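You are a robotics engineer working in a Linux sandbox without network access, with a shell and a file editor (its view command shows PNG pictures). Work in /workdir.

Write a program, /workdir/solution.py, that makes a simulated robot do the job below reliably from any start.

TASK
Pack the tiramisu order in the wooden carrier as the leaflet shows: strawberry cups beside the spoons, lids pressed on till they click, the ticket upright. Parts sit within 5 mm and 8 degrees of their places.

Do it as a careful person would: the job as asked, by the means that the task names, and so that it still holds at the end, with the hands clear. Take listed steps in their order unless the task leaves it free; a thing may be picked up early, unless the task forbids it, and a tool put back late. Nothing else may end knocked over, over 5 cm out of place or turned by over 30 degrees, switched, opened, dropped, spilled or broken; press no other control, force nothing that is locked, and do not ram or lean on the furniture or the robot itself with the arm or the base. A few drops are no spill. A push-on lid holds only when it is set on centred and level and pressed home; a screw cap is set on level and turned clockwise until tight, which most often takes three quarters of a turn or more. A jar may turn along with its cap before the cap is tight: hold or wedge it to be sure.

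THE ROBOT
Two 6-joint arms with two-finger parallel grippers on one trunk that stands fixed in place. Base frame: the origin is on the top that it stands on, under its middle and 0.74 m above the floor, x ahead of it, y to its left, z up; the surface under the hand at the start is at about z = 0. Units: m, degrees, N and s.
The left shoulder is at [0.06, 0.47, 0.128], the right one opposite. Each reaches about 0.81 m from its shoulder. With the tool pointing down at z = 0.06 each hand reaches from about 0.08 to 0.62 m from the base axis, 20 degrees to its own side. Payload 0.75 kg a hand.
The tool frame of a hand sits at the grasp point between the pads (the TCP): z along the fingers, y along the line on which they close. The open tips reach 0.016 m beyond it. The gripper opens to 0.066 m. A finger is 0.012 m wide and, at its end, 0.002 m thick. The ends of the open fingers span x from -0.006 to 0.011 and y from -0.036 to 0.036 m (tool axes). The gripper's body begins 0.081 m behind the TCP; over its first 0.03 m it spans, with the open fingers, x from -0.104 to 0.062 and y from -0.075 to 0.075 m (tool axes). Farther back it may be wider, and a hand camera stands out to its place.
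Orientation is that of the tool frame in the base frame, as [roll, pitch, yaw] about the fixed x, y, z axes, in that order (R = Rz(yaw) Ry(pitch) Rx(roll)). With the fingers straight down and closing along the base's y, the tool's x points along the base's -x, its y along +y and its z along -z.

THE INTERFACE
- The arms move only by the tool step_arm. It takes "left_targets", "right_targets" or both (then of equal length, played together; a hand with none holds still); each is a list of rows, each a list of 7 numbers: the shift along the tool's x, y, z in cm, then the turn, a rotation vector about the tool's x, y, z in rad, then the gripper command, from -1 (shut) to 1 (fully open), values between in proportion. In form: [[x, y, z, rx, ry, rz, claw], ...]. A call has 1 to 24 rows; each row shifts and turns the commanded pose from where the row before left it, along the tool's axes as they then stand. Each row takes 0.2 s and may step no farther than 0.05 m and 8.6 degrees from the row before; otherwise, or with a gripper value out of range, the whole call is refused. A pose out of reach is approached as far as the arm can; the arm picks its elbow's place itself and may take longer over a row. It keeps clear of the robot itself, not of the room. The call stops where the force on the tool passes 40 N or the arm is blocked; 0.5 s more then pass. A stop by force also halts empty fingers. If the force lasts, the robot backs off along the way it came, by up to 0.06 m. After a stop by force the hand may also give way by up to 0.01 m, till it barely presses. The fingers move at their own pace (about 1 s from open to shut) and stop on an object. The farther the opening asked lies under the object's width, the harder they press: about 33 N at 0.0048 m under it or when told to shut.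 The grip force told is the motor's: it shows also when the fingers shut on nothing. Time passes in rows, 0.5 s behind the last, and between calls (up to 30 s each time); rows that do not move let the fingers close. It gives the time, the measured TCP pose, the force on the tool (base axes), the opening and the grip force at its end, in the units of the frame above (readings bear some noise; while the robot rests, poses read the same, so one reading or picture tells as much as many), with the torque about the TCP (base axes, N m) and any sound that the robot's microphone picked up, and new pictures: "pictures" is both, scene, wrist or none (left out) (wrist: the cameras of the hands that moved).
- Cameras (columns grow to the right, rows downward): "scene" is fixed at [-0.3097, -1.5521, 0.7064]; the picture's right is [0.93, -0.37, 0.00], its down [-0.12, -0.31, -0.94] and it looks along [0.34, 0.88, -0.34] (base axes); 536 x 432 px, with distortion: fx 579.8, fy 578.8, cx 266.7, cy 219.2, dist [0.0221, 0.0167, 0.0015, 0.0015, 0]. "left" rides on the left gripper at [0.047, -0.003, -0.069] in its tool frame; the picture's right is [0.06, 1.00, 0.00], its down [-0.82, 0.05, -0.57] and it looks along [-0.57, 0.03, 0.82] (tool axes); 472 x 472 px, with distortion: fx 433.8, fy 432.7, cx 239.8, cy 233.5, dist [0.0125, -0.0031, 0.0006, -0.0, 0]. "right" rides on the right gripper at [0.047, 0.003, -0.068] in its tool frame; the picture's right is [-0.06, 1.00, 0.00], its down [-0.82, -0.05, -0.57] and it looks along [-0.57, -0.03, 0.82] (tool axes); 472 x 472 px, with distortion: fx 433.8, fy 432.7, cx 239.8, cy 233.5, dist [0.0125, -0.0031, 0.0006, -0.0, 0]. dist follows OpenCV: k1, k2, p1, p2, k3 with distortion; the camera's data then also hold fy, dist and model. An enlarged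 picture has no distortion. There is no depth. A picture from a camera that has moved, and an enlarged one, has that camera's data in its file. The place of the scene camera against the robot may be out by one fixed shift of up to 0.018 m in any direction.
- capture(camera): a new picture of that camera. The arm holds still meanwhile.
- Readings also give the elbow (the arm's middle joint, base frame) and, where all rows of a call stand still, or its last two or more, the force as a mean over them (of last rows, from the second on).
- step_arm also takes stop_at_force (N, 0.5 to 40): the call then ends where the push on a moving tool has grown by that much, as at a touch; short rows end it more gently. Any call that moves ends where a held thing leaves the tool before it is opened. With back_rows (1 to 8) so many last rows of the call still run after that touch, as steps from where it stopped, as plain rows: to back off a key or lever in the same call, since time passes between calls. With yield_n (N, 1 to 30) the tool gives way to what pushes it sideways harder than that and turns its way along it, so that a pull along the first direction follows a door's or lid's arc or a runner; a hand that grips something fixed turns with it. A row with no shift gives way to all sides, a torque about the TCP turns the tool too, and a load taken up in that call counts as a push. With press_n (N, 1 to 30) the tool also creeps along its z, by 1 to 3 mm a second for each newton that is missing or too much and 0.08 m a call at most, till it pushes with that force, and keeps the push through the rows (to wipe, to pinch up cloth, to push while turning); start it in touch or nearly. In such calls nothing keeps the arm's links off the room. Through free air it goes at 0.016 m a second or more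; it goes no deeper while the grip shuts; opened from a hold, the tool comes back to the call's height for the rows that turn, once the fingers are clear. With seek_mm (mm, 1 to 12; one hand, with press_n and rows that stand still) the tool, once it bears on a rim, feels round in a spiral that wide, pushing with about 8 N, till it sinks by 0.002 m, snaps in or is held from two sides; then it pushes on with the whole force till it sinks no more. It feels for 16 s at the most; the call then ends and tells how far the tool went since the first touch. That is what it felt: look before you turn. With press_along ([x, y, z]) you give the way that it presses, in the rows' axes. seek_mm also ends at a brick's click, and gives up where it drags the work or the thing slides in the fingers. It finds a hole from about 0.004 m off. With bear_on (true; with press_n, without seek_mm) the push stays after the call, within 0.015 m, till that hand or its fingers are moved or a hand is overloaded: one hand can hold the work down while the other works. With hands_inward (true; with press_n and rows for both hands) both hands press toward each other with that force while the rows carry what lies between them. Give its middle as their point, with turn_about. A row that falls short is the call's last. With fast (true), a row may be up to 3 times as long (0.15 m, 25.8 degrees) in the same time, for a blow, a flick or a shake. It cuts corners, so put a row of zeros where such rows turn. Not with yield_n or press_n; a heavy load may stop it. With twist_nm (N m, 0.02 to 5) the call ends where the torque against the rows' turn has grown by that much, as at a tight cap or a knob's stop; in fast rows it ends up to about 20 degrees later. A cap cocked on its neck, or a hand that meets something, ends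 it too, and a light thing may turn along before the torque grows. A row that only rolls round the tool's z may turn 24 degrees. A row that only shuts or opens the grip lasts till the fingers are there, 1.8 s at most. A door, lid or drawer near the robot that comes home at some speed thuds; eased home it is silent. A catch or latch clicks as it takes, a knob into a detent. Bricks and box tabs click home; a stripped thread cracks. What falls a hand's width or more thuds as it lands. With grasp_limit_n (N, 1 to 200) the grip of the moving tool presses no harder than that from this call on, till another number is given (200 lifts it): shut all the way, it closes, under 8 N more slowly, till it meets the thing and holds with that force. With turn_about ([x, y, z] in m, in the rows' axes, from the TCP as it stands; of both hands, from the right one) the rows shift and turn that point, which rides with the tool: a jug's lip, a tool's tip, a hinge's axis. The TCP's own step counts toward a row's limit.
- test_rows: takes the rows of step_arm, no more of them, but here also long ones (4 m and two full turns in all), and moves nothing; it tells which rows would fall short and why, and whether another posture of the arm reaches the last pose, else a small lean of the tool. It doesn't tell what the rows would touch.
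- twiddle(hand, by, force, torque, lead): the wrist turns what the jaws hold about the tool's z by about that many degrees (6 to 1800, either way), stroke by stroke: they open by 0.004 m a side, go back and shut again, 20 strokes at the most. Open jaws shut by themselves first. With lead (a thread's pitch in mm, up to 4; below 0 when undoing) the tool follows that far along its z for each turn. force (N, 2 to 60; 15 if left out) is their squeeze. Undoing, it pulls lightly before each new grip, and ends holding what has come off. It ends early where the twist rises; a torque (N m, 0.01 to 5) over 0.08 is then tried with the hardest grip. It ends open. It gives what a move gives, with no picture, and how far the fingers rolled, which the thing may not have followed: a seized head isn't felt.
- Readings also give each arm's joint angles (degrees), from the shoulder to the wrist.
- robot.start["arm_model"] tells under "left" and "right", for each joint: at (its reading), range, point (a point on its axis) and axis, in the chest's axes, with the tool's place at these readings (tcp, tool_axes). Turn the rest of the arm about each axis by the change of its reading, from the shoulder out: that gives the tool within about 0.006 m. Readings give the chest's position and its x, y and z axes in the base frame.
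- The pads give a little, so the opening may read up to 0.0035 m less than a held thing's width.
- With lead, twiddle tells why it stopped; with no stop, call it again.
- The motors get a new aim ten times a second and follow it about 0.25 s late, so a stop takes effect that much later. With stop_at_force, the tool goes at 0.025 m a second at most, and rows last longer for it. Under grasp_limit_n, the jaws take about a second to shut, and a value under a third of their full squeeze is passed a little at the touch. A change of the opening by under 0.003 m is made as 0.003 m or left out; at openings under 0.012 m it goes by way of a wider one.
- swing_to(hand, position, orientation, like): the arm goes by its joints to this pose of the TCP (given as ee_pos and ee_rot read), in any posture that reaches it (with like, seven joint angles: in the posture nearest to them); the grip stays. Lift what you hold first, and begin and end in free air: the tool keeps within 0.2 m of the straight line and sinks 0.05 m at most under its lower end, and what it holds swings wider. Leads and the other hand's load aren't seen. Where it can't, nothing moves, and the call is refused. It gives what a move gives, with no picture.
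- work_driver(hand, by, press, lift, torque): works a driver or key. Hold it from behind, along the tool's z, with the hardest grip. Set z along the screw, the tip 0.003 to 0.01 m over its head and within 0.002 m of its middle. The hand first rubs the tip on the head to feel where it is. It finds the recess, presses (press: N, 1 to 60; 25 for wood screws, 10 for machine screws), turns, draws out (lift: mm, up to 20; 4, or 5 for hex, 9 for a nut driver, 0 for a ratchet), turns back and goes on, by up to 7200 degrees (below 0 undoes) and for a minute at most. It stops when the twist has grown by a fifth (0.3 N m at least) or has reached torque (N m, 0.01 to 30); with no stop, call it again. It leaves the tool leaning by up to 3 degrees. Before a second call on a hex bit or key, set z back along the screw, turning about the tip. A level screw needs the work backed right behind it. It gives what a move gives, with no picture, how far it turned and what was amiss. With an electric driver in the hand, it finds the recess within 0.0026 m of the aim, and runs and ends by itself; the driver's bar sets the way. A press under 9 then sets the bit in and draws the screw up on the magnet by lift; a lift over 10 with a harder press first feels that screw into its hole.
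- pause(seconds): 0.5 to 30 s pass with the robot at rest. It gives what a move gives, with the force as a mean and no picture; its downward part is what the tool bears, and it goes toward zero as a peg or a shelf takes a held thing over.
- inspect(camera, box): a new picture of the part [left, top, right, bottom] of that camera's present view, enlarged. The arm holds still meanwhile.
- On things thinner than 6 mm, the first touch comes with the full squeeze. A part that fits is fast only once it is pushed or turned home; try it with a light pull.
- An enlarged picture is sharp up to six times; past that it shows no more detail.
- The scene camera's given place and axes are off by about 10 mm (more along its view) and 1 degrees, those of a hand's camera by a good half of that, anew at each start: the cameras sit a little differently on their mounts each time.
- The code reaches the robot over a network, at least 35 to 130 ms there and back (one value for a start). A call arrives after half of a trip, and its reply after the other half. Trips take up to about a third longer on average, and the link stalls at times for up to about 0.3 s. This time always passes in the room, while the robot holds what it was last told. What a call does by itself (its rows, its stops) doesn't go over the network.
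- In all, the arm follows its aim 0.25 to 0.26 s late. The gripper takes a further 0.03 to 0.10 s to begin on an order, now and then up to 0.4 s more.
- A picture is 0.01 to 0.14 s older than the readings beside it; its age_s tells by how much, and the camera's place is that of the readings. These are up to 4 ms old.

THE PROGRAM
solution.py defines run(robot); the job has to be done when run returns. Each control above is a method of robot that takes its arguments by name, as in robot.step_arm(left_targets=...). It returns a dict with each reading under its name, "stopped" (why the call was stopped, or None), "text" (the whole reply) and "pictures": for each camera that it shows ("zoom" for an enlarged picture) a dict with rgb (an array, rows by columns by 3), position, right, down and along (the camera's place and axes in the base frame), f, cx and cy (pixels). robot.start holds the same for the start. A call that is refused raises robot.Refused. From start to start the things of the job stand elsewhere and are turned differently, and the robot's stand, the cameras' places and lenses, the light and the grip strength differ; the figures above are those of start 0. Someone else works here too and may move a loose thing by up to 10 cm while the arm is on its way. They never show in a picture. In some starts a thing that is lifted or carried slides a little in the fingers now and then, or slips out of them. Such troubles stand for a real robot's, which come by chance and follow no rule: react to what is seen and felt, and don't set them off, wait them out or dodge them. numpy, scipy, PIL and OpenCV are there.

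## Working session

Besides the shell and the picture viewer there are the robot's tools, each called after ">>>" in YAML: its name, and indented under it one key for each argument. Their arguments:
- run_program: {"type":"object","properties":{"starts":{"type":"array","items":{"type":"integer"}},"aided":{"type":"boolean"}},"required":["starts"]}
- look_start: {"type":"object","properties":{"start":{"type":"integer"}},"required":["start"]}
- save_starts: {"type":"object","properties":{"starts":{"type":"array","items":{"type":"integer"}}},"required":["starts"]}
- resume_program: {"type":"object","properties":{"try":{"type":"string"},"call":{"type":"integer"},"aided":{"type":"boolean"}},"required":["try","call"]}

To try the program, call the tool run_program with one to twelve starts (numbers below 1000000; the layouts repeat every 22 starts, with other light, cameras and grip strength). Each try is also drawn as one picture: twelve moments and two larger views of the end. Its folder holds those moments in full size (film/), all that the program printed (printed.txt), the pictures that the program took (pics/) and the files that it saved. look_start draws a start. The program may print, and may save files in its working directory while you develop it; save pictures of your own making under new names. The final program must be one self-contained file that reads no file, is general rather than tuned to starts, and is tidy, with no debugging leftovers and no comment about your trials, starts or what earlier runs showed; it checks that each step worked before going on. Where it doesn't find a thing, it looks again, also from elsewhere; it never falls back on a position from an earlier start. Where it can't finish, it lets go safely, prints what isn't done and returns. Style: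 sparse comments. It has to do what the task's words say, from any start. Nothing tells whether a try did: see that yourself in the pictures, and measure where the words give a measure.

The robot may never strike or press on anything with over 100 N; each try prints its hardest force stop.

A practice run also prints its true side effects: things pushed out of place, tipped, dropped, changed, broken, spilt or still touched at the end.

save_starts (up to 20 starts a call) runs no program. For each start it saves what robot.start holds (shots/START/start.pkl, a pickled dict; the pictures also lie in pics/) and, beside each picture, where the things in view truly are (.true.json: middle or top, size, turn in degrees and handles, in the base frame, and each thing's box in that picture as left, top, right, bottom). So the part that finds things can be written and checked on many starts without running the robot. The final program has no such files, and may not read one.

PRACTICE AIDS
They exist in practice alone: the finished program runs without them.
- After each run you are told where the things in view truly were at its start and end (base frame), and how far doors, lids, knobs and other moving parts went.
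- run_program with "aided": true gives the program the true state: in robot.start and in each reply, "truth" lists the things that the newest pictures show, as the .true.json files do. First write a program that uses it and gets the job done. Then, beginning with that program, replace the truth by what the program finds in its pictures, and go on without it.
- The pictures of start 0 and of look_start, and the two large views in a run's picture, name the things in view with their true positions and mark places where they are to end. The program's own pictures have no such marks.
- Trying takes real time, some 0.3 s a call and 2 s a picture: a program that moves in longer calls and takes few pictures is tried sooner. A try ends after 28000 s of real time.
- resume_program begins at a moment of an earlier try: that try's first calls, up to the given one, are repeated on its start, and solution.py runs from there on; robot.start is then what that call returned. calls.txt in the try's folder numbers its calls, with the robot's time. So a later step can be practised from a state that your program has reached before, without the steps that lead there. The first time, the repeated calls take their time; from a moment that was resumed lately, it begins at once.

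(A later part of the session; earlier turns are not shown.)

```bash
cd /workdir && cat tmp/fv.py; cat tmp/logger.py | head -120; cat src/f_survey.py
```

```text
# usage: fv.py run fit-numbers... ; re-runs the logged fits with the present code and draws them
exec(open('/workdir/tmp/dev.py').read())
KINDS={k.name:k for k in ORDER+[CARRIER,RACK]}
def opened(run):
    d=sorted(glob.glob(f'/workdir/runs/{run}'))[-1]; L=pickle.load(open(d+'/log.pkl','rb')); F=pickle.load(open(d+'/fits.pkl','rb'))
    class Rb: start=fat(L[0][2])
    return Room(Rb),L,F
def refit(R,L,r):
    a=R.left if r['hand']=='left' else R.right
    for k in 'q width mount errors grey table'.split(): setattr(a,k,r[k])
    v=View(fat(L[r['i']][2])['pictures'][a.hand],a)
    return Fit(v,KINDS[r["kind"]].shape,r["guess"],np.linalg.inv(r["prior"]),r["behind"]).settle(r["reach"])
if __name__=='__main__':
    R,L,F=opened(sys.argv[1]); ims=[]
    for n in sys.argv[2:]:
        if n[0]=='c': ims.append(cv2.resize(list(fat(L[int(n[1:])][2])['pictures'].values())[0]['rgb'],(944,944),interpolation=cv2.INTER_CUBIC)); continue
        im=None
        for m in n.rstrip('z').split('+'):
            f=refit(R,L,F[int(m)]); print(m,F[int(m)]['kind'],'%.2f'%f.support,f.count,untwist(inv(f.guess)@f.M)*U,np.sqrt(np.diag(f.cov))*U); im=draw(f,im,4 if n[-1]=='z' else 2)
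        if n[-1]=='z':
            uv=f.outline()[1]*4; c=(uv.min(0)+uv.max(0))/2; s=int(np.ptp(uv,axis=0).max()*1.15+80); im=cv2.getRectSubPix(im,(s,s),tuple(c))
        ims.append(im)
    n=len(ims); show(ims,min(n,2) if n in(1,2,4) else 3 if n<=6 else 4,size=640 if n<=2 else 520 if n<=4 else 440 if n<=6 else 350)

import pickle as _pk, sys as _sys, traceback as _tb, time as _time
def wrap(a): return (a+np.pi)%(2*np.pi)-np.pi
_U=np.repeat([1000,1/DEG],3)
class _S: states={}; log=[]; fits=[]; t=0; truth={}; n=0
class _Log:
    def __init__(s, robot):
        s._r=robot; s.start=robot.start; s.Refused=robot.Refused; _S.log=[('start',{},s._slim(robot.start))]
    def _slim(s,r):
        r=dict(r); r['pictures']={k:{**p,'rgb':cv2.imencode('.png',np.ascontiguousarray(p['rgb']))[1]} for k,p in r.get('pictures',{}).items()}; return r
    def __getattr__(s,name):
        def call(**k):
            r=getattr(s._r,name)(**k); _S.log.append((name,k,s._slim(r))); _S.t=r.get('t',_S.t)
            odd={a:b for a,b in r.items() if b is not None and not isinstance(b,np.ndarray) and a not in ('t','text','pictures','truth','stopped','stops so far') and not a.startswith('stopped') and not a.startswith(('left_','right_','chest','left joints','right joints'))}
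            if r.get('stopped') or (odd and name!='capture'): _p('!!',name,r.get('stopped'),odd)
            return r
        return call
def _p(*a): print('%4d %5.0f'%(len(_S.log)-1,_S.t),*a)
_vi=View.__init__
def _view(s,picture,arm): s.i=len(_S.log)-1; _vi(s,picture,arm)
View.__init__=_view
_set=Fit.settle
def _se(s,reach): s.reach=reach; return _set(s,reach)
Fit.settle=_se
_sight=sight
def sight(room,view,thing,T,cov,doubt=None):
    f=_sight(room,view,thing,T,cov,doubt); a=view.arm
    _S.fits.append(dict(i=view.i,hand=a.hand,q=view.q,width=view.width,mount=a.mount,errors=a.errors,grey=a.grey,table=a.table,kind=thing.kind.name,guess=f.guess,prior=f.prior,reach=f.reach,behind=f.behind,M=f.M,support=f.support,count=f.count,good=f.good))
    if _S.n:
        tr=_S.log[view.i][2].get('truth'); e=''
        if tr:
            tr=tr['things'] if isinstance(tr,dict) else tr; c=carry(f.T,np.mean([np.min(thing.kind.solids,(0,1)),np.max(thing.kind.solids,(0,1))],0)*([0,0,1] if thing.kind is not CARRIER else 1))
            t=min([t for t in tr if thing.kind.name.split()[-1 if thing.kind.name[0]=='p' else 0] in t['name']],key=lambda t:np.linalg.norm(t['centre']-c),default=None)
            if t: e='tru %s y%.0f t%s'%((c-t['centre'])*1e3,wrap(yaw_of(f.T)-t['yaw']*DEG)/DEG,t['tilt'])
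        _p('   fit#%d'%(len(_S.fits)-1),a.hand[0],thing.kind.name[:6],'OK' if f.good else 'BAD','%.2f/%.2f'%(f.support,f.edged),f.count,untwist(inv(T)@f.T)*_U,e)
    return f
_desc=Arm.descend; _corr=Arm.correct
def _de(s,goal,point,gate,within):
    tr=[]; ps=[s.push(point)]
    def co(s,e,p): r=_corr(s,e,p); tr.append(s.error(goal,point)*_U); ps.append(s.push(point)); return r
    Arm.correct=co; tr.append(s.error(goal,point)*_U)
    try: r=_desc(s,goal,point,gate,within)
    finally: Arm.correct=_corr
    _p('   descend gate %.0f:'%(gate*1e3),' '.join('%.1f/%.1f'%(-e[2],np.hypot(*e[:2]))+('!%.0f'%(p-np.median(ps)) if abs(p-np.median(ps))>2.5 else '') for e,p in zip(tr,ps)),tr[-1][3:]); return r
Arm.descend=_de
_fing=Arm.fingers
def _fi(s,w,**k):
    r=_fing(s,w,**k)
    if w==0: _p('   shut %.1f F %s'%(s.width*1e3,r[s.hand+'_finger_force']))
    return r
Arm.fingers=_fi
_prs=Arm.press
def _pr(s,point):
    n=len(_S.log); T=s.tool(); _prs(s,point); _p('   press',*[np.array(r[2][s.hand+'_wrist_force']).round().astype(int) for r in _S.log[n:]],s.error(T,point)*_U)
Arm.press=_pr
def _wrap(name):
    f=globals()[name]
    def g(*a,**k):
        if name not in ('track','lower','place'): _p(name,*[x.hand if isinstance(x,Arm) else x.kind.name if isinstance(x,Thing) else x.name if isinstance(x,Kind) else '' for x in a],*(['tilt %.0f w%.0f'%(-np.arcsin(a[4][2,0])/DEG,a[3].width*1e3)] if name=='pick' else []))
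        if name=='pack': _S.states[len(_S.log)-1]=_state(a[0])
        try: r=f(*a,**k)
        except Trouble as e: _p(name,'TROUBLE',e); raise
        if name=='survey': _S.n=1; _S.room=a[0]; _p('carrier',a[0].carrier.T[:2,3],yaw_of(a[0].carrier.T)/DEG,[t.kind.name for t in a[0].things if t.T is None])
        if name=='check' and not a[1].seen_home: _p('UNSEEN')
        if isinstance(r,(bool,np.bool_)): _p(' ',name,'->',r)
        return r
    globals()[name]=g
for _n in ('survey','pack','pick','place','lower','check','search','put_back','recover','press_on','track'):
    if _n in globals(): _wrap(_n)
def _state(R):
    ix=lambda t: None if t is None else R.things.index(t)
    return _pk.dumps(dict(arms=[{k:v for k,v in vars(a).items() if k not in ('robot','partner','load','hold')} for a in R.arms],things=[{**{k:v for k,v in vars(t).items() if k not in ('kind','base')},'base':ix(t.base)} for t in R.things]))
_run=run
def run(robot):
    np.set_printoptions(suppress=True,precision=1,linewidth=200,floatmode='fixed')
    r=_Log(robot); out=_sys.stdout; _sys.stdout=open('out.txt','w',buffering=1); t0=_time.time()
    import builtins
    def pr(*a): builtins.print(*a); builtins.print(*a,file=out)
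    globals()['print']=lambda *a,**k: builtins.print(*a,**k) if k or _sys._getframe(1).f_code.co_name=='_p' else pr(*a)
    try: _run(r)
    except BaseException:
        print(_tb.format_exc(),flush=True); print(_tb.format_exc()[-300:],file=out)
    finally:
        _p('end, real %.0f s'%(_time.time()-t0)); _sys.stdout=out; _pk.dump(_S.log,open('log.pkl','wb')); _pk.dump(_S.fits,open('fits.pkl','wb')); _pk.dump(_S.states,open('states.pkl','wb'))

# ---------------------------------------------------------------- finding things

STILL = spread(2, 2, 0.1, 0.1, 0.1, 1.5)
ROUGH = spread(12, 12, 0.1, 0.1, 0.1, 6)
TABLE = ((0.0, 0.66), (-0.62, 0.68))


def expect(room, view, thing, T, cov, doubt=None, partner_at=None):
    """A fit, not yet settled, of a thing near the pose T."""
    arm, back = view.arm, inv(view.camera)
    if doubt is None:  # an arm reckons best near the carrier, on which it is calibrated
        doubt = arm.doubt * (1 if room.carrier.T is None else 1 + (apart(T, room.carrier.T) / 0.3) ** 2)
    cov = cov + seen_from(arm.mount @ back @ T, doubt)
    screens = [(solids, back @ P, thing.kind is SPOON and solids is SPOON.solids)
               for solids, _, P in room.obstacles(arm, thing, partner_at=partner_at)]
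    if arm.load not in (None, thing):
        screens.append((arm.load.kind.solids, inv(arm.mount) @ arm.grip, False))
    return Fit(view, thing.kind.shape, back @ T, cov, screens)


def sight(room, view, thing, T, cov, doubt=None):
    """Fits a thing near the pose T."""
    fit = expect(room, view, thing, T, cov, doubt)
    sigma, size = np.sqrt(np.diag(fit.cov)), np.abs(np.array(thing.kind.solids)).max() / 2
    reach = 2.5 * np.hypot(sigma[:3].max(), size * sigma[3:].max()) * view.f[0] / np.linalg.norm(fit.M[:3, 3])
    return fit.settle(int(np.clip(reach, 5, 70)))


def upright(fit, kind):
    """The pose on the table of a thing that a fit has found."""
    middle = carry(fit.T, UP * kind.height)
    return flat(*middle[:2], 0 if kind.round else yaw_of(fit.T))


def coverage(view, kind, T):
    """The share of a part's corners that lie in a view."""
    corners = np.reshape([list(itertools.product(*solid.T)) for solid in kind.solids], (-1, 3))
    here = carry(inv(view.camera) @ T, corners)
    return (view.shows(view.project(here)) & (here[:, 2] > 0.02)).mean()


def best_views(views, kind, T, count):
    """The views that show the most of a part, from the nearest."""
    def merit(view):
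        return coverage(view, kind, T) ** 2 / np.linalg.norm((view.camera - T)[:3, 3])
    return [view for view in sorted(views, key=merit, reverse=True)[:count] if coverage(view, kind, T) > 0.3]


def plan_view(views, tint, z, xs, ys):
    """The level z seen from above: how much each spot looks like that material, -0.5 to 0.5."""
    points = np.stack([*np.meshgrid(xs, ys), np.full((len(ys), len(xs)), z)], -1).reshape(-1, 3)
    total, weight = np.zeros(len(points)), np.full(len(points), 1e-6)
    for view in views:
        camera = view.camera
        here = carry(inv(camera), points)
        uv = view.project(here)
        w = view.shows(uv) * (here[:, 2] > 0.02) * ((camera[2, 3] - z) / np.linalg.norm(here, axis=1)) ** 4
        total += w * (sample(view.map(tint), uv.reshape(len(ys), len(xs), 2)).ravel() - 0.5)
        weight += w
    return (total / weight).reshape(len(ys), len(xs)).astype(np.float32)


def candidates(views, kind, area, count, pitch=4 * MM):
    """Likely poses of a part in an area, the best first, by its footprint."""
    reach = int(np.abs(np.array(kind.solids)[:, :, :2]).max() * 1.45 / pitch) + 5
    xs, ys = (np.arange(low - reach * pitch, high + reach * pitch, pitch) for low, high in area)
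    image = plan_view(views, "wood or card" if kind is CARRIER else kind.shape.tint, kind.height, xs, ys)
    steps = np.arange(-reach, reach + 1) * pitch
    grid = np.stack(np.meshgrid(steps, steps, [0.0]), -1)[:, :, 0]
    outline = [solid * [1, 1, 0] + [[0, 0, -1], [0, 0, 1]] for solid in kind.solids]
    yaws = np.arange(-40, 41, 4) if kind is LEAFLET else np.arange(0, 1 if kind.round else 180, 4)
    scores = []
    for yaw in yaws * DEG:
        away = np.min([distance(solid, grid @ about(2, yaw), kind.round) for solid in outline], axis=0)
        inside, outside = away < -2 * MM, (away > 3 * MM) & (away < 15 * MM)
        template = (inside / inside.sum() - outside / outside.sum()).astype(np.float32)
        scores.append(cv2.matchTemplate(image, template, cv2.TM_CCORR))
    score, which, found = np.max(scores, axis=0), np.argmax(scores, axis=0), []
    while len(found) < count and score.max() > 0.25:
        row, column = np.unravel_index(score.argmax(), score.shape)
        found.append(flat(xs[column + reach], ys[row + reach], yaws[which[row, column]] * DEG))
        cv2.circle(score, (int(column), int(row)), max(10, reach // 2), 0, -1)
    return found


def confirm(room, thing, views, guesses, cov):
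    """Takes the guess that the views bear out best as the thing's pose."""
    kind = thing.kind
    views = best_views(views, kind, guesses[0], 3)
    trials = [[sight(room, view, thing, T, cov) for view in views] for T in guesses]
    fits = max(trials, key=lambda fits: sum(fit.count * fit.support for fit in fits))
    for fit in fits:
        if fit.good and np.linalg.eigvalsh(fit.cov[:2, :2])[-1] < (3 * MM) ** 2:
            T = upright(fit, kind)
            twins = [t for t in room.standing(thing) if t.kind.round and kind.round]
            if all(apart(T, t.T) > 0.04 for t in twins):
                room.put(thing, T)
                return True
    return False


def orient_rack(room, views, before):
    """Settles which way round the rack stands: as it did before, or else by the ticket."""
    rack = room.rack
    ways = [rack.T, rack.T @ flat(0, 0, np.pi)]
    if before is not None:
        return room.put(rack, max(ways, key=lambda T: T[:3, 0] @ before[:3, 0]))
    slot = flat(0, RACK_TICKET * MM, 0, TICKET.height)
    xs = np.arange(-0.02, 0.021, 0.004)
    rack.T = max(ways, key=lambda T: plan_view(views, "yellow", slot[2, 3], *((T @ slot)[:2, 3:] + xs)).sum())
    for thing, y in zip(room.all_of(TICKET) + room.all_of(SPOON), (RACK_TICKET,) + RACK_SLOTS):
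        room.put(thing, rack.T @ flat(0, y * MM, -np.pi / 2, RACK_FLOOR), rack)


def locate(room, thing, views, anywhere=False):
    """Finds a thing that stands on the table: where it was, or near there, or anywhere."""
    kind, before = thing.kind, thing.T
    if before is not None and confirm(room, thing, views, [before], STILL):
        return True
    area = TABLE if anywhere or before is None else before[:2, 3:] + [-0.13, 0.13]
    for T in candidates(views, kind, area, 10 if kind.round else 4):
        if confirm(room, thing, views, [T @ flat(0, 0, k * np.pi / 2) for k in range(kind.turns)], ROUGH):
            if kind is RACK:
                orient_rack(room, views, before)
            return True
    return False


def calibrate(arms, fits):
    """Fits both arms' errors to sightings of one part that lies still on the table."""
    count = len(ERROR_SIZES)
    start = np.r_[fits[0].T[:2, 3], yaw_of(fits[0].T)]
    weights = []
    for fit in fits:
        cov = fit.cov + seen_from(fit.view.arm.mount @ fit.M, spread(0.4, 0.4, 0.4, 0.12, 0.12, 0.12))
        weights.append(np.linalg.inv(np.linalg.cholesky(cov)))

    def place(x):
        return flat(*(start + x[2 * count:] * [50 * MM, 50 * MM, 10 * DEG]))

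    def misses(x):
        for arm, errors in zip(arms, x[:2 * count].reshape(2, count)):
            arm.errors = errors * ERROR_SIZES
        back = inv(place(x))
        return np.array([weight @ untwist(back @ fit.view.camera @ fit.M) for fit, weight in zip(fits, weights)])

    x = np.concatenate([arm.errors / ERROR_SIZES for arm in arms] + [np.zeros(3)])
    for tolerance in (1e6, 100, 25, 15):
        miss = misses(x)
        trust = 1 / np.sqrt(1 + (miss ** 2).sum(1, keepdims=True) / tolerance)
        J = np.array([((misses(x + step) - miss) * trust).ravel() * 1e3 for step in np.eye(len(x)) * 1e-3]).T
        x = x - np.linalg.solve(J.T @ J + np.eye(len(x)), J.T @ (miss * trust).ravel() + x)
    misses(x)
    return place(x)


def find_mount(arm, views):
    """Finds the camera's place on the hand from the open fingers, which stay put in its pictures."""
    view = View({**views[0].picture, "rgb": np.mean([view.picture["rgb"] for view in views], axis=0)}, arm)
    view.free[2:-2, 3:-2] = True
    told = arm.mount
    cov = seen_from(inv(told), spread(6, 6, 6, 0.35, 0.35, 0.35))
    fits = [Fit(view, Fingers(view.width), inv(told @ pose(UP * depth * MM)), cov).settle(70)
            for depth in (0, -6, 6, -12, 12)]
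    best = max(fits, key=lambda fit: fit.support)
    if best.support < 0.5:
        return
    arm.mount = inv(best.M)
    arm.grey = np.median([view.grey for view in views], axis=0)
    arm.table = np.median([view.table for view in views])
    for view in views:
        view.develop()


def scan(room, arm, outlooks=OUTLOOKS):
    room.park(arm.partner)
    views = []
    for place in outlooks:
        room.travel(arm, outlook(arm, *place))
        views.append(room.look(arm))
    return views


def calibrate_on_carrier(room, views):
    """Calibrates the arms, if both cameras have seen the carrier."""
    carrier = room.carrier
    fits = [fit for fit in (sight(room, view, carrier, carrier.T, STILL) for view in views) if fit.good]
    if {fit.view.arm for fit in fits} != set(room.arms):
        return False
    carrier.T = calibrate(room.arms, fits)
    return True


def understand(room, views, doubt):
    """Finds all that the views show, given how far the arms' reckoning may be off."""
    for arm in room.arms:
        arm.doubt = doubt
    for T in candidates(views, LEAFLET, TABLE, 1):
        room.leaflet.T = T @ pose((-5 * MM, 0, 0), about(1, 27 * DEG))  # it leans back
    for thing in room.all_of(RACK, ICE, HOLDER, STRAWBERRY, COFFEE, LID):
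        locate(room, thing, views)
    return room.leaflet.T is not None and room.rack.T is not None


def circle_carrier(room, arm, views):
    """Pictures of the carrier from postures unlike those of the views so far."""
    poses = room.vantages(arm, room.carrier.middle, (0.26, 0.32))
    seen, more = [view.q for view in views if view.arm is arm], []
    for _ in range(min(5, len(poses))):
        seen.append(arm.angles(poses[np.linalg.norm(arm.angles(poses)[:, None] - seen, axis=2).min(1).argmax()]))
        try:
            room.travel(arm, arm.tool(seen[-1]))
        except Blocked:
            continue
        more.append(room.look(arm))
    room.park(arm)
    return more


def survey(room):
    """Finds the things on the table and calibrates both arms on the carrier."""
    views = []
    for outlooks in OUTLOOKS, OTHER_OUTLOOKS:
        for arm in room.arms:
            views += scan(room, arm, outlooks)
            if arm.grey is None:
                find_mount(arm, [view for view in views if view.arm is arm])
        calibrated = (all(arm.grey is not None for arm in room.arms) and locate(room, room.carrier, views)
                      and calibrate_on_carrier(room, views))
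        if calibrated and understand(room, views, spread(3, 3, 3, 0.8, 0.8, 0.8)):
            break
    if not calibrated:
        raise Trouble("the cameras don't find their fingers and the carrier")
    for arm in room.arms[::-1]:
        views += circle_carrier(room, arm, views)
    calibrate_on_carrier(room, views)
    understand(room, views, spread(1.2, 1.2, 1.2, 0.3, 0.3, 0.3))
```

```bash
cd /workdir && cat src/e_room.py; cat src/c_vision.py
```

```text
# ---------------------------------------------------------------- clearance

def distance(solid, points, round_=False):
    """Signed distance from points to a box, or to the upright cylinder in it."""
    half = (solid[1] - solid[0]) / 2
    x, y, z = (np.abs(points[..., axis] - middle) for axis, middle in enumerate(solid.mean(0)))
    away = np.array([np.hypot(x, y) - half[0], z - half[2]] if round_ else [x - half[0], y - half[1], z - half[2]])
    return np.sqrt((np.maximum(away, 0) ** 2).sum(0)) + np.minimum(away.max(0), 0)


def balls(solid, radius, pitch):
    """Spheres (x, y, z, r) that fill a box."""
    radius = min(radius, (solid[1] - solid[0]).min() / 2)
    axes = [np.linspace(low + radius, high - radius, int(np.ceil((high - low - 2 * radius - 1e-6) / pitch)) + 1)
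            for low, high in solid.T]
    return np.array([(*p, radius) for p in itertools.product(*axes)])


LINK = 48 * MM
HAND_SOLIDS = [box(28, 64, -18, 18, -95, -58), box(-45, 64, -76, 76, -112, -81), box(-105, -45, -45, 45, -150, -81),
               box(-45, 40, -45, 45, -215, -112)]
HAND_BALLS = np.vstack([balls(solid, 16 * MM, 24 * MM) for solid in HAND_SOLIDS])
FINGER_BALLS = np.vstack([
    balls(box(max(-3.5 - 0.42 * h, -40), min(8.5 + 0.2 * h, 22), 0, 2 * r, 17 - h - r, 17 - h + r), r * MM,
          max(4, 1.3 * r) * MM)
    for h, r in ((h, min(1 + 0.22 * h, 15)) for h in (1, 4, 8, 13, 19, 26, 35, 46, 59, 74, 90))])


def hand_balls(width):
    one = FINGER_BALLS + [0, width / 2, 0, 0]
    return np.vstack([one, one * [1, -1, 1, 1], HAND_BALLS])


def hand_solids(width):
    half = width / 2 / MM
    return HAND_SOLIDS + [
        np.sort(box(-4 - 0.42 * h, 9 + 0.2 * h, half, half + 2 + 0.44 * h, 17 - h, 27 - h) * [1, side, 1], axis=0)
        for h in range(10, 101, 10) for side in (-1, 1)]


def part_balls(kind, G):
    if kind.round:
        radius, top = kind.solids[0][1, 1:]
        rim = np.vstack([circle(radius - 5 * MM, z, 16)[0] for z in np.arange(5 * MM, top, 10 * MM)])
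        spheres = np.c_[rim, np.full(len(rim), 5 * MM)]
    else:
        spheres = np.vstack([balls(solid, 6 * MM, 14 * MM) for solid in kind.solids])
    return np.c_[carry(G, spheres[:, :3]), spheres[:, 3]]


def forearm(arm, T):
    """An arm's forearm and elbow as an obstacle, with its tool at T."""
    _, axes, elbow, _ = arm.frames(arm.angles(T))
    half = LINK / MM
    return ([box(-half, half, -half, half, -half, arm.fore / MM + half)], True,
            pose(elbow, np.c_[np.cross(axes[2], axes[3]), axes[2], axes[3]]))


def clearance(arm, poses, spheres, obstacles, floor=0.0):
    """For each tool pose, the least gap from the forearm and the spheres on the tool to the obstacles."""
    points = spheres[:, :3] @ poses[:, :3, :3].transpose(0, 2, 1) + poses[:, None, :3, 3]
    _, _, elbow, wrist = arm.frames(arm.angles(poses))
    points = np.hstack([points, np.linspace(elbow, wrist, 9, axis=1)])
    radii = np.r_[spheres[:, 3], [LINK] * 9]
    gap = points[..., 2] - floor
    for solids, round_, T in obstacles:
        local = carry(inv(T), points)
        near = distance(np.array([np.min(solids, (0, 1)), np.max(solids, (0, 1))]), local) - radii < 0.04
        for solid in solids if near.any() else ():
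            gap[near] = np.minimum(gap[near], distance(solid, local[near], round_))
    return np.minimum((gap - radii).min(1), 0.04)


def sweep(A, B, axis, long_way):
    """Poses from A to B on an arc round an upright axis, keeping a load level."""
    share = np.linspace(0, 1, 25)
    a, b = (complex(*(T[:2, 3] - axis[:2])) for T in (A, B))
    ground = np.linspace(abs(a), abs(b), 25) * np.exp(1j * (np.angle(a) + share * np.angle(b / a)))
    spin = np.angle(complex(*B[:2, 1]) / complex(*A[:2, 1]))
    spin -= long_way * np.sign(spin) * 2 * np.pi
    poses = blend(A, flat(0, 0, -spin) @ B, share)
    points = np.c_[ground.real + axis[0], ground.imag + axis[1], poses[:, 2, 3]]
    return pose(points, about(2, share * spin) @ poses[:, :3, :3])


def drawn_in(arm, T, by, aside=0.0):
    inward = unit((arm.shoulder - T[:3, 3]) * [1, 1, 0])
    return shifted(T, inward * by + np.cross(UP, inward) * aside)


def aloft(arm, T, height):
    """The pose raised to a height, and turned more plumb if the wrist needs that."""
    T = raised(T, max(0, height - T[2, 3]))
    poses = blend(T, pose(T[:3, 3], rot(np.cross(UP, T[:3, 2])) @ T[:3, :3]), (0, 0.3, 0.6))
    return poses[np.argmax(arm.strain(arm.angles(poses)) < 0.85)]


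def facing(arm, target, heading, tilt, range_):
    """Tool pose that has the target at this range, in the part of the picture that is free of the fingers."""
    T = downward((0, 0, 0), heading, tilt)
    return shifted(T, target - carry(T @ arm.mount, unit(np.array([0, -0.1, 1])) * range_))


def outlook(arm, radius, z, tilt, azimuth):
    heading = np.sign(arm.shoulder[1]) * azimuth * DEG
    return downward(np.r_[arm.shoulder[:2] + radius * about(2, heading)[:2, 0], z], heading, tilt * DEG)


# how far a way is lifted, drawn in and swung aside at either end: plain ones first, then an assortment
DETOURS = [[end, end] for end in itertools.product((0, 0.02, 0.04, 0.07, 0.1, 0.15), (0, 0.05), (0,))]
DETOURS += list(np.random.default_rng(0).uniform((0, 0, -1), 1, (90, 2, 3)) ** (2, 2, 3) * (0.2, 0.14, 0.12))
# radius round the shoulder, height, tilt and azimuth (below 0: inward)
PARKED = (0.15, 0.26, -20, -5)
OUTLOOKS = [(0.27, 0.31, -10, azimuth) for azimuth in (-86, -58, -30, -2)] + [(0.15, 0.26, -20, -65), PARKED]
OTHER_OUTLOOKS = [(0.3, 0.3, 8, azimuth) for azimuth in (-72, -44, -16, 12)] + [(0.17, 0.27, -20, -35), PARKED]


class Thing:
    def __init__(self, kind):
        self.kind, self.T = kind, None
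        self.base, self.seat = None, None  # the rack or carrier that it sits in, and its pose there
        self.seen_home = False

    @property
    def middle(self):
        return carry(self.T, UP * self.kind.height)


class Room:
    """The arms and the things on the table."""

    def __init__(self, robot):
        self.robot = robot
        self.left, self.right = self.arms = [Arm(robot, hand) for hand in HANDS]
        self.left.partner, self.right.partner = self.right, self.left
        self.things = [Thing(kind) for kind in [CARRIER, LEAFLET, RACK] + ORDER]
        self.carrier, self.leaflet, self.rack = self.things[:3]
        self.fixed = [([box(-55, 55, -55, 55, 0, 600)], True, pose())]
        for arm in self.arms:
            berth = [box(-116, 116, -116, 116, 0, 90), box(-70, 70, -70, 70, 0, 165)]
            self.fixed.append((berth, True, flat(*arm.shoulder[:2])))

    def all_of(self, *kinds):
        return [thing for thing in self.things if thing.kind in kinds]

    def standing(self, *skip):
        held = [arm.load for arm in self.arms]
        return [t for t in self.things if t.T is not None and t not in skip and t not in held]

    def put(self, thing, T, base=None):
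        thing.T, thing.base, thing.seat = T, base, base and inv(base.T) @ T
        for other in self.things:
            if other.base is thing:
                other.T = T @ other.seat

    def obstacles(self, arm, *skip, partner_at=None):
        """What an arm must keep clear of, with the other hand where it is or at the poses given."""
        found = self.fixed + [(t.kind.solids, t.kind.round, t.T) for t in self.standing(*skip)]
        other = arm.partner
        for T in [other.tool()] if partner_at is None else partner_at:
            found += [(hand_solids(other.width), False, T), forearm(other, T)]
            if other.load and other.load not in skip:
                found.append((other.load.kind.solids, other.load.kind.round, T @ other.grip))
        return found

    def route(self, arm, goal):
        """A clear joint path to a pose, as low as may be but above whatever stands on the table."""
        start, obstacles, spheres = arm.tool(), self.obstacles(arm), hand_balls(arm.width)
        if arm.load:
            spheres = np.vstack([spheres, part_balls(arm.load.kind, arm.grip)])
        ends = np.array([start, goal])
        needed = clearance(arm, ends, spheres, obstacles) - 1.5 * MM
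        if needed[1] < -2 * MM:
            raise Blocked(f"something is where the {arm.hand} hand should go")
        allowed = max(0.9, arm.strain(arm.angles(ends)).max() + 0.05)
        lowest = (ends[:, 2, 3] - (ends[:, 2, :3] @ spheres[:, :3].T + ends[:, 2:3, 3]).min(1)).max() + 0.072
        best = None
        for detour, way in itertools.product(DETOURS, range(3)):
            A, B = (aloft(arm, drawn_in(arm, T, *by), max(min(ends[:, 2, 3]), lowest) + lift)
                    for T, (lift, *by) in zip(ends, detour))
            if way == 2:
                across = np.linspace(arm.angles(A), arm.angles(B), 25)
            else:
                across = arm.angles(sweep(A, B, arm.shoulder, way))
            path = np.vstack([arm.angles(blend(start, A, np.linspace(0, 1, 7))), across,
                              arm.angles(blend(B, goal, np.linspace(0, 1, 7)))])
            if arm.strain(path).max() > allowed or np.abs(np.diff(path, axis=0)).max() > 25 * DEG:
                continue
            poses = arm.tool(path)
            # near either end the gap may be as small as it is there
            along = np.linalg.norm(poses[:, None, :3, 3] - ends[:, :3, 3], axis=2)
            least = np.minimum((needed + 0.15 * along).min(1), 0.018)
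            spare = (clearance(arm, poses, spheres, obstacles) - least).min()
            if spare >= 0:
                return path
            if best is None or spare > best[0]:
                best = spare, path
        if best is None or best[0] < -0.008:
            raise Blocked(f"the {arm.hand} arm has no clear way")
        return best[1]

    def travel(self, arm, goal):
        if not arm.load and arm.claw < 1:
            arm.fingers(OPEN)
        for _ in range(3):
            if np.abs(arm.angles(goal) - arm.q).max() < 0.7 * DEG or arm.follow(self.route(arm, goal))[1]:
                return
        raise Trouble(f"the {arm.hand} arm is held up")

    def park(self, arm):
        if arm.claw < 1 or np.abs(arm.angles(outlook(arm, *PARKED)) - arm.q).max() > 12 * DEG:
            self.travel(arm, outlook(arm, *PARKED))

    def vantages(self, arm, target, ranges, partner_at=None):
        """Easy, clear tool poses from which the camera faces a point."""
        azimuth = np.arctan2(*(target - arm.shoulder)[1::-1])
        poses = np.array([facing(arm, target, azimuth + turn * DEG, tilt * DEG, range_) for range_ in ranges
                          for turn in range(-90, 91, 15) for tilt in (-25, -12, 0, 12, 25, 38)])
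        poses = poses[arm.strain(arm.angles(poses)) < 0.72]
        gaps = clearance(arm, poses, hand_balls(OPEN), self.obstacles(arm, partner_at=partner_at), 0.05)
        return poses[gaps > 0.03]

    def blank(self, arm):
        """A view that serves only to tell what a camera would have in sight."""
        return View(self.robot.start["pictures"][arm.hand], arm)

    def look(self, arm):
        return View(self.robot.capture(camera=arm.hand)["pictures"][arm.hand], arm)

# ---------------------------------------------------------------- pictures

# hue (degrees) and least saturation in the plane of log(R/G), log(G/B)
TINTS = {"wood": (10, 30, 0.24), "card": (29, 50, 0.3), "yellow": (-8, 15, 0.65), "blue": (-150, -85, 0.4),
         "red": (70, 115, 0.7), "cocoa": (44, 62, 0.33), "wood or card": (10, 50, 0.24)}


def ramp(x, at, width):
    return np.clip((x - at) / width + 0.5, 0, 1)


class View:
    """One picture of a hand camera, with the arm's readings at that moment."""

    def __init__(self, picture, arm):
        self.picture, self.arm, self.q, self.width = picture, arm, arm.q.copy(), arm.width
        self.rgb = cv2.GaussianBlur(picture["rgb"].astype(np.float32), (0, 0), 0.7)
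        self.size = np.array(self.rgb.shape[1::-1])
        self.f = np.array([picture["f"], picture.get("fy", picture["f"])])
        self.c = np.array([picture["cx"], picture["cy"]])
        self.dist = np.array(picture.get("dist", np.zeros(5)), float)
        self.develop()

    def develop(self):
        self.maps = {}
        self.cover(self.arm.mount)
        logs = np.log(cv2.GaussianBlur(self.rgb, (0, 0), 0.8) + 3)
        chroma = logs[..., :2] - logs[..., 1:]
        self.level = logs.mean(2)
        self.grey = self.arm.grey
        if self.grey is None:
            self.grey = np.zeros(2)
            for radius in (0.25, 0.12, 0.06):
                dull = self.free & (np.abs(chroma - self.grey).max(2) < radius) & (self.level > 3.6)
                if dull.mean() > 0.05:
                    self.grey = np.median(chroma[dull], axis=0)
        a, b = np.moveaxis(chroma - self.grey, 2, 0)
        self.hue, self.saturation, self.warmth = np.arctan2(a, b) / DEG, np.hypot(a, b), a + b
        self.table = min(np.percentile(self.level[self.free], 35), self.arm.table + 0.15)

    @property
    def camera(self):
        return self.arm.tool(self.q) @ self.arm.mount

    def moved(self, q):
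        """The same field of view, from another posture."""
        view = copy.copy(self)
        view.q = q
        return view

    def cover(self, mount):
        """Marks the pixels that no finger hides."""
        hidden = np.zeros(self.rgb.shape[:2], np.uint8)
        for side in (-1, 1):
            corners = self.project(carry(inv(mount), finger(self.width, side)), lens=False)
            for part in np.split(corners.round().astype(np.int32), [7]):
                cv2.fillConvexPoly(hidden, cv2.convexHull(part), 1)
        self.free = cv2.dilate(hidden, np.ones((9, 9), np.uint8)) == 0
        self.free[:2] = self.free[-2:] = self.free[:, :3] = self.free[:, -2:] = False

    def project(self, points, lens=True):
        xy = points[:, :2] / np.maximum(points[:, 2:], 0.005)
        if lens:
            k1, k2, p1, p2 = self.dist[:4]
            x, y = np.clip(xy, -1, 1).T
            r2 = x * x + y * y
            bend = k1 * r2 + k2 * r2 * r2
            xy = xy + np.c_[x * bend + 2 * p1 * x * y + p2 * (r2 + 2 * x * x),
                            y * bend + 2 * p2 * x * y + p1 * (r2 + 2 * y * y)]
        return xy * self.f + self.c

    def shows(self, uv):
        inside = ((uv >= 0) & (uv <= self.size - 1)).all(1)
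        u, v = np.clip(uv, 0, self.size - 1).round().astype(int).T
        return inside & self.free[v, u]

    def map(self, tint):
        """How much each pixel looks like that material, 0 to 1."""
        if tint not in self.maps:
            if tint == "white":
                bright = self.level + 2.5 * np.clip(self.warmth, 0, 0.2)  # what lies in shade looks warmer
                m = ramp(bright, self.table + 0.36, 0.4) * ramp(-self.saturation, -0.23, 0.1)
            elif tint == "dark":
                low, high = np.percentile(self.level, (10, 50))
                m = ramp(-self.level, -(low + high) / 2, high - low)
            else:
                low, high, least = TINTS[tint]
                m = (ramp(self.hue, low, 4) * ramp(-self.hue, -high, 4)
                     * ramp(self.saturation, least, least * 0.8))
            self.maps[tint] = m.astype(np.float32)
        return self.maps[tint]


def sample(image, uv):
    uv = uv.astype(np.float32)
    return cv2.remap(image, uv[..., 0], uv[..., 1], cv2.INTER_LINEAR, borderMode=cv2.BORDER_REPLICATE)


def profiles(image, uv, normal, steps):
    along = np.c_[-normal[:, 1], normal[:, 0]]
    line = uv[:, None] + steps[None, :, None] * normal[:, None]
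    return sum(sample(image, line + k * along[:, None]) for k in (-1.5, 0, 1.5)) / 3


def peak(score, steps):
    rows = np.arange(len(score))
    best = score.argmax(1)
    at = np.clip(best, 1, score.shape[1] - 2)
    left, top, right = score[rows, at - 1], score[rows, at], score[rows, at + 1]
    nudge = np.clip(0.5 * (left - right) / np.minimum(left - 2 * top + right, -1e-6), -1, 1)
    return steps[at] + nudge * (steps[1] - steps[0]), np.where(best == at, top, 0)


def find_edges(view, tint, uv, normal, kind, reach):
    """Offset of the edge along each normal, and how far to trust it."""
    offset, weight = np.zeros(len(uv)), np.zeros(len(uv))
    if reach > FINE:
        steps = np.arange(-reach - 4, reach + 4.5)
        near = 1 - 0.3 * (steps[4:-4] / reach) ** 2
        for which, image, gain in ((RIM, view.map(tint), 1.0), (SLOT, view.level, 1.5)):
            rows = kind == which
            if rows.any():
                line = profiles(image, uv[rows], normal[rows], steps)
                fall = sum(line[:, 4 - k:-4 - k] - line[:, 4 + k:len(steps) - 4 + k] for k in (1, 2, 3, 4))
                offset[rows], strength = peak(fall * gain / 4 * near, steps[4:-4])
                weight[rows] = ramp(strength, 0.4, 0.4)
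    else:
        steps = np.arange(-reach - 1.5, reach + 1.6, 0.5)
        line = profiles(view.rgb, uv, normal, steps)
        change = line[:, :-4] - line[:, 4:]
        grey = change.mean(2)
        score = np.sqrt(grey ** 2 + 2 * ((change - grey[..., None]) ** 2).mean(2))
        score = np.where((kind == SLOT)[:, None], grey, score)
        offset, strength = peak(score, steps[2:-2])
        weight = ramp(strength, 8, 10) * np.where(kind == CREASE, 0.3, 1)
    return offset, weight * view.shows(uv + normal * offset[:, None])


class Fit:
    """A shape's pose in the camera's frame, from its edges and a guess with covariance."""

    def __init__(self, view, shape, guess, cov, behind=()):
        self.view, self.shape, self.behind = view, shape, behind
        self.guess, self.prior, self.M = guess, np.linalg.inv(cov), guess
        self.info, self.support, self.edged, self.count = np.zeros((6, 6)), 0.0, 0.0, 0

    def foresee(self):
        """The covariance that the edges in view would leave."""
        points, uv, normal, kind = self.outline()
        self.solve(points, uv, normal, np.where(kind == CREASE, 0.3, 1), 0.7, rounds=1)
        return self.cov

    def settle(self, reach):
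        """Moves the shape onto edges that lie within so many pixels."""
        view, shape = self.view, self.shape
        if reach > 12:
            self.slide(reach)
        for step in (24, 18, 12, 12, 8, 5, 5, FINE, 2, 2):
            if step <= max(reach, FINE):
                points, uv, normal, kind = self.outline()
                if len(points) < 8:
                    return self
                offset, weight = find_edges(view, shape.tint, uv, normal, kind, step)
                self.solve(points, uv + normal * offset[:, None], normal, weight, max(0.7, step / 3))
        sure = kind != CREASE
        miss = np.abs(((view.project(carry(self.M, points)) - uv) * normal).sum(1) - offset)
        good = (weight > 0.25) & (miss < 1.3) & sure
        inner = sample(view.map(shape.tint), np.array([uv - 3 * normal, uv - 8 * normal])).max(0)
        self.count = int((good & ((inner > 0.3) | (kind != RIM))).sum())
        self.support, self.edged = np.array([self.count, good.sum()]) / max(sure.sum(), 8)
        return self

    def outline(self):
        eye = inv(self.M)[:3, 3]
        points, along, out, kind = self.shape.edges(eye)
        here = carry(self.M, points)
        uv = self.view.project(here)
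        tangent = unit(self.view.project(carry(self.M, points + along * 1e-4)) - uv)
        normal = np.c_[-tangent[:, 1], tangent[:, 0]]
        outward = self.view.project(carry(self.M, points + out * 1e-4)) - uv
        normal *= np.where((normal * outward).sum(1) < 0, -1, 1)[:, None]
        keep = (here[:, 2] > 0.02) & self.view.shows(uv)
        for solids, M, alike in self.behind:  # no edge shows against a thing that looks alike
            back = inv(M)
            keep &= ~hides(solids, back[:3, 3], carry(back, here), alike * 4 * MM, alike)
        return points[keep], uv[keep], normal[keep], kind[keep]

    def slide(self, reach):
        """Shifts the whole outline to where the colours suit it best."""
        points, uv, normal, kind = self.outline()
        rim = kind == RIM
        if rim.sum() < 8:
            return
        points, uv, normal = points[rim], uv[rim], normal[rim]
        image = np.where(self.view.free, self.view.map(self.shape.tint), np.nan)
        grid = np.arange(-reach, reach + 1, 3.0)
        shifts = np.stack(np.meshgrid(grid, grid), -1).reshape(-1, 1, 2)
        score = sum(np.nan_to_num(sample(image, uv + shifts - k * normal)
                                  - sample(image, uv + shifts + k * normal)).mean(1) for k in (3, 8))
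        best = shifts[np.argmax(score - 0.15 * (shifts[:, 0] ** 2).sum(1) / reach ** 2), 0]
        self.solve(points, uv + best, normal, np.full(len(uv), 0.3), 30)

    def solve(self, points, target, normal, weight, scale, rounds=4):
        for _ in range(rounds):
            here = carry(self.M, points)
            miss = ((self.view.project(here) - target) * normal).sum(1)
            slope = normal * self.view.f / here[:, 2:]
            slope = np.c_[slope, -(slope * here[:, :2]).sum(1) / here[:, 2]] @ self.M[:3, :3]
            J = np.c_[slope, np.cross(points, slope)]
            # neighbouring samples share their errors
            w = weight / (1 + (miss / scale) ** 2) ** 2 / (4 * min(scale, 2) ** 2)
            self.info = J.T @ (J * w[:, None])
            pull = J.T @ (w * miss) + self.prior @ untwist(inv(self.guess) @ self.M)
            self.M = self.M @ twist(-np.linalg.solve(self.info + self.prior, pull))

    @property
    def cov(self):
        return np.linalg.inv(self.info + self.prior)

    @property
    def good(self):
        return self.support > 0.6 and self.count >= 20

    @property
    def T(self):
        """Where the shape is as the camera's arm reckons."""
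        return self.view.camera @ self.M
```

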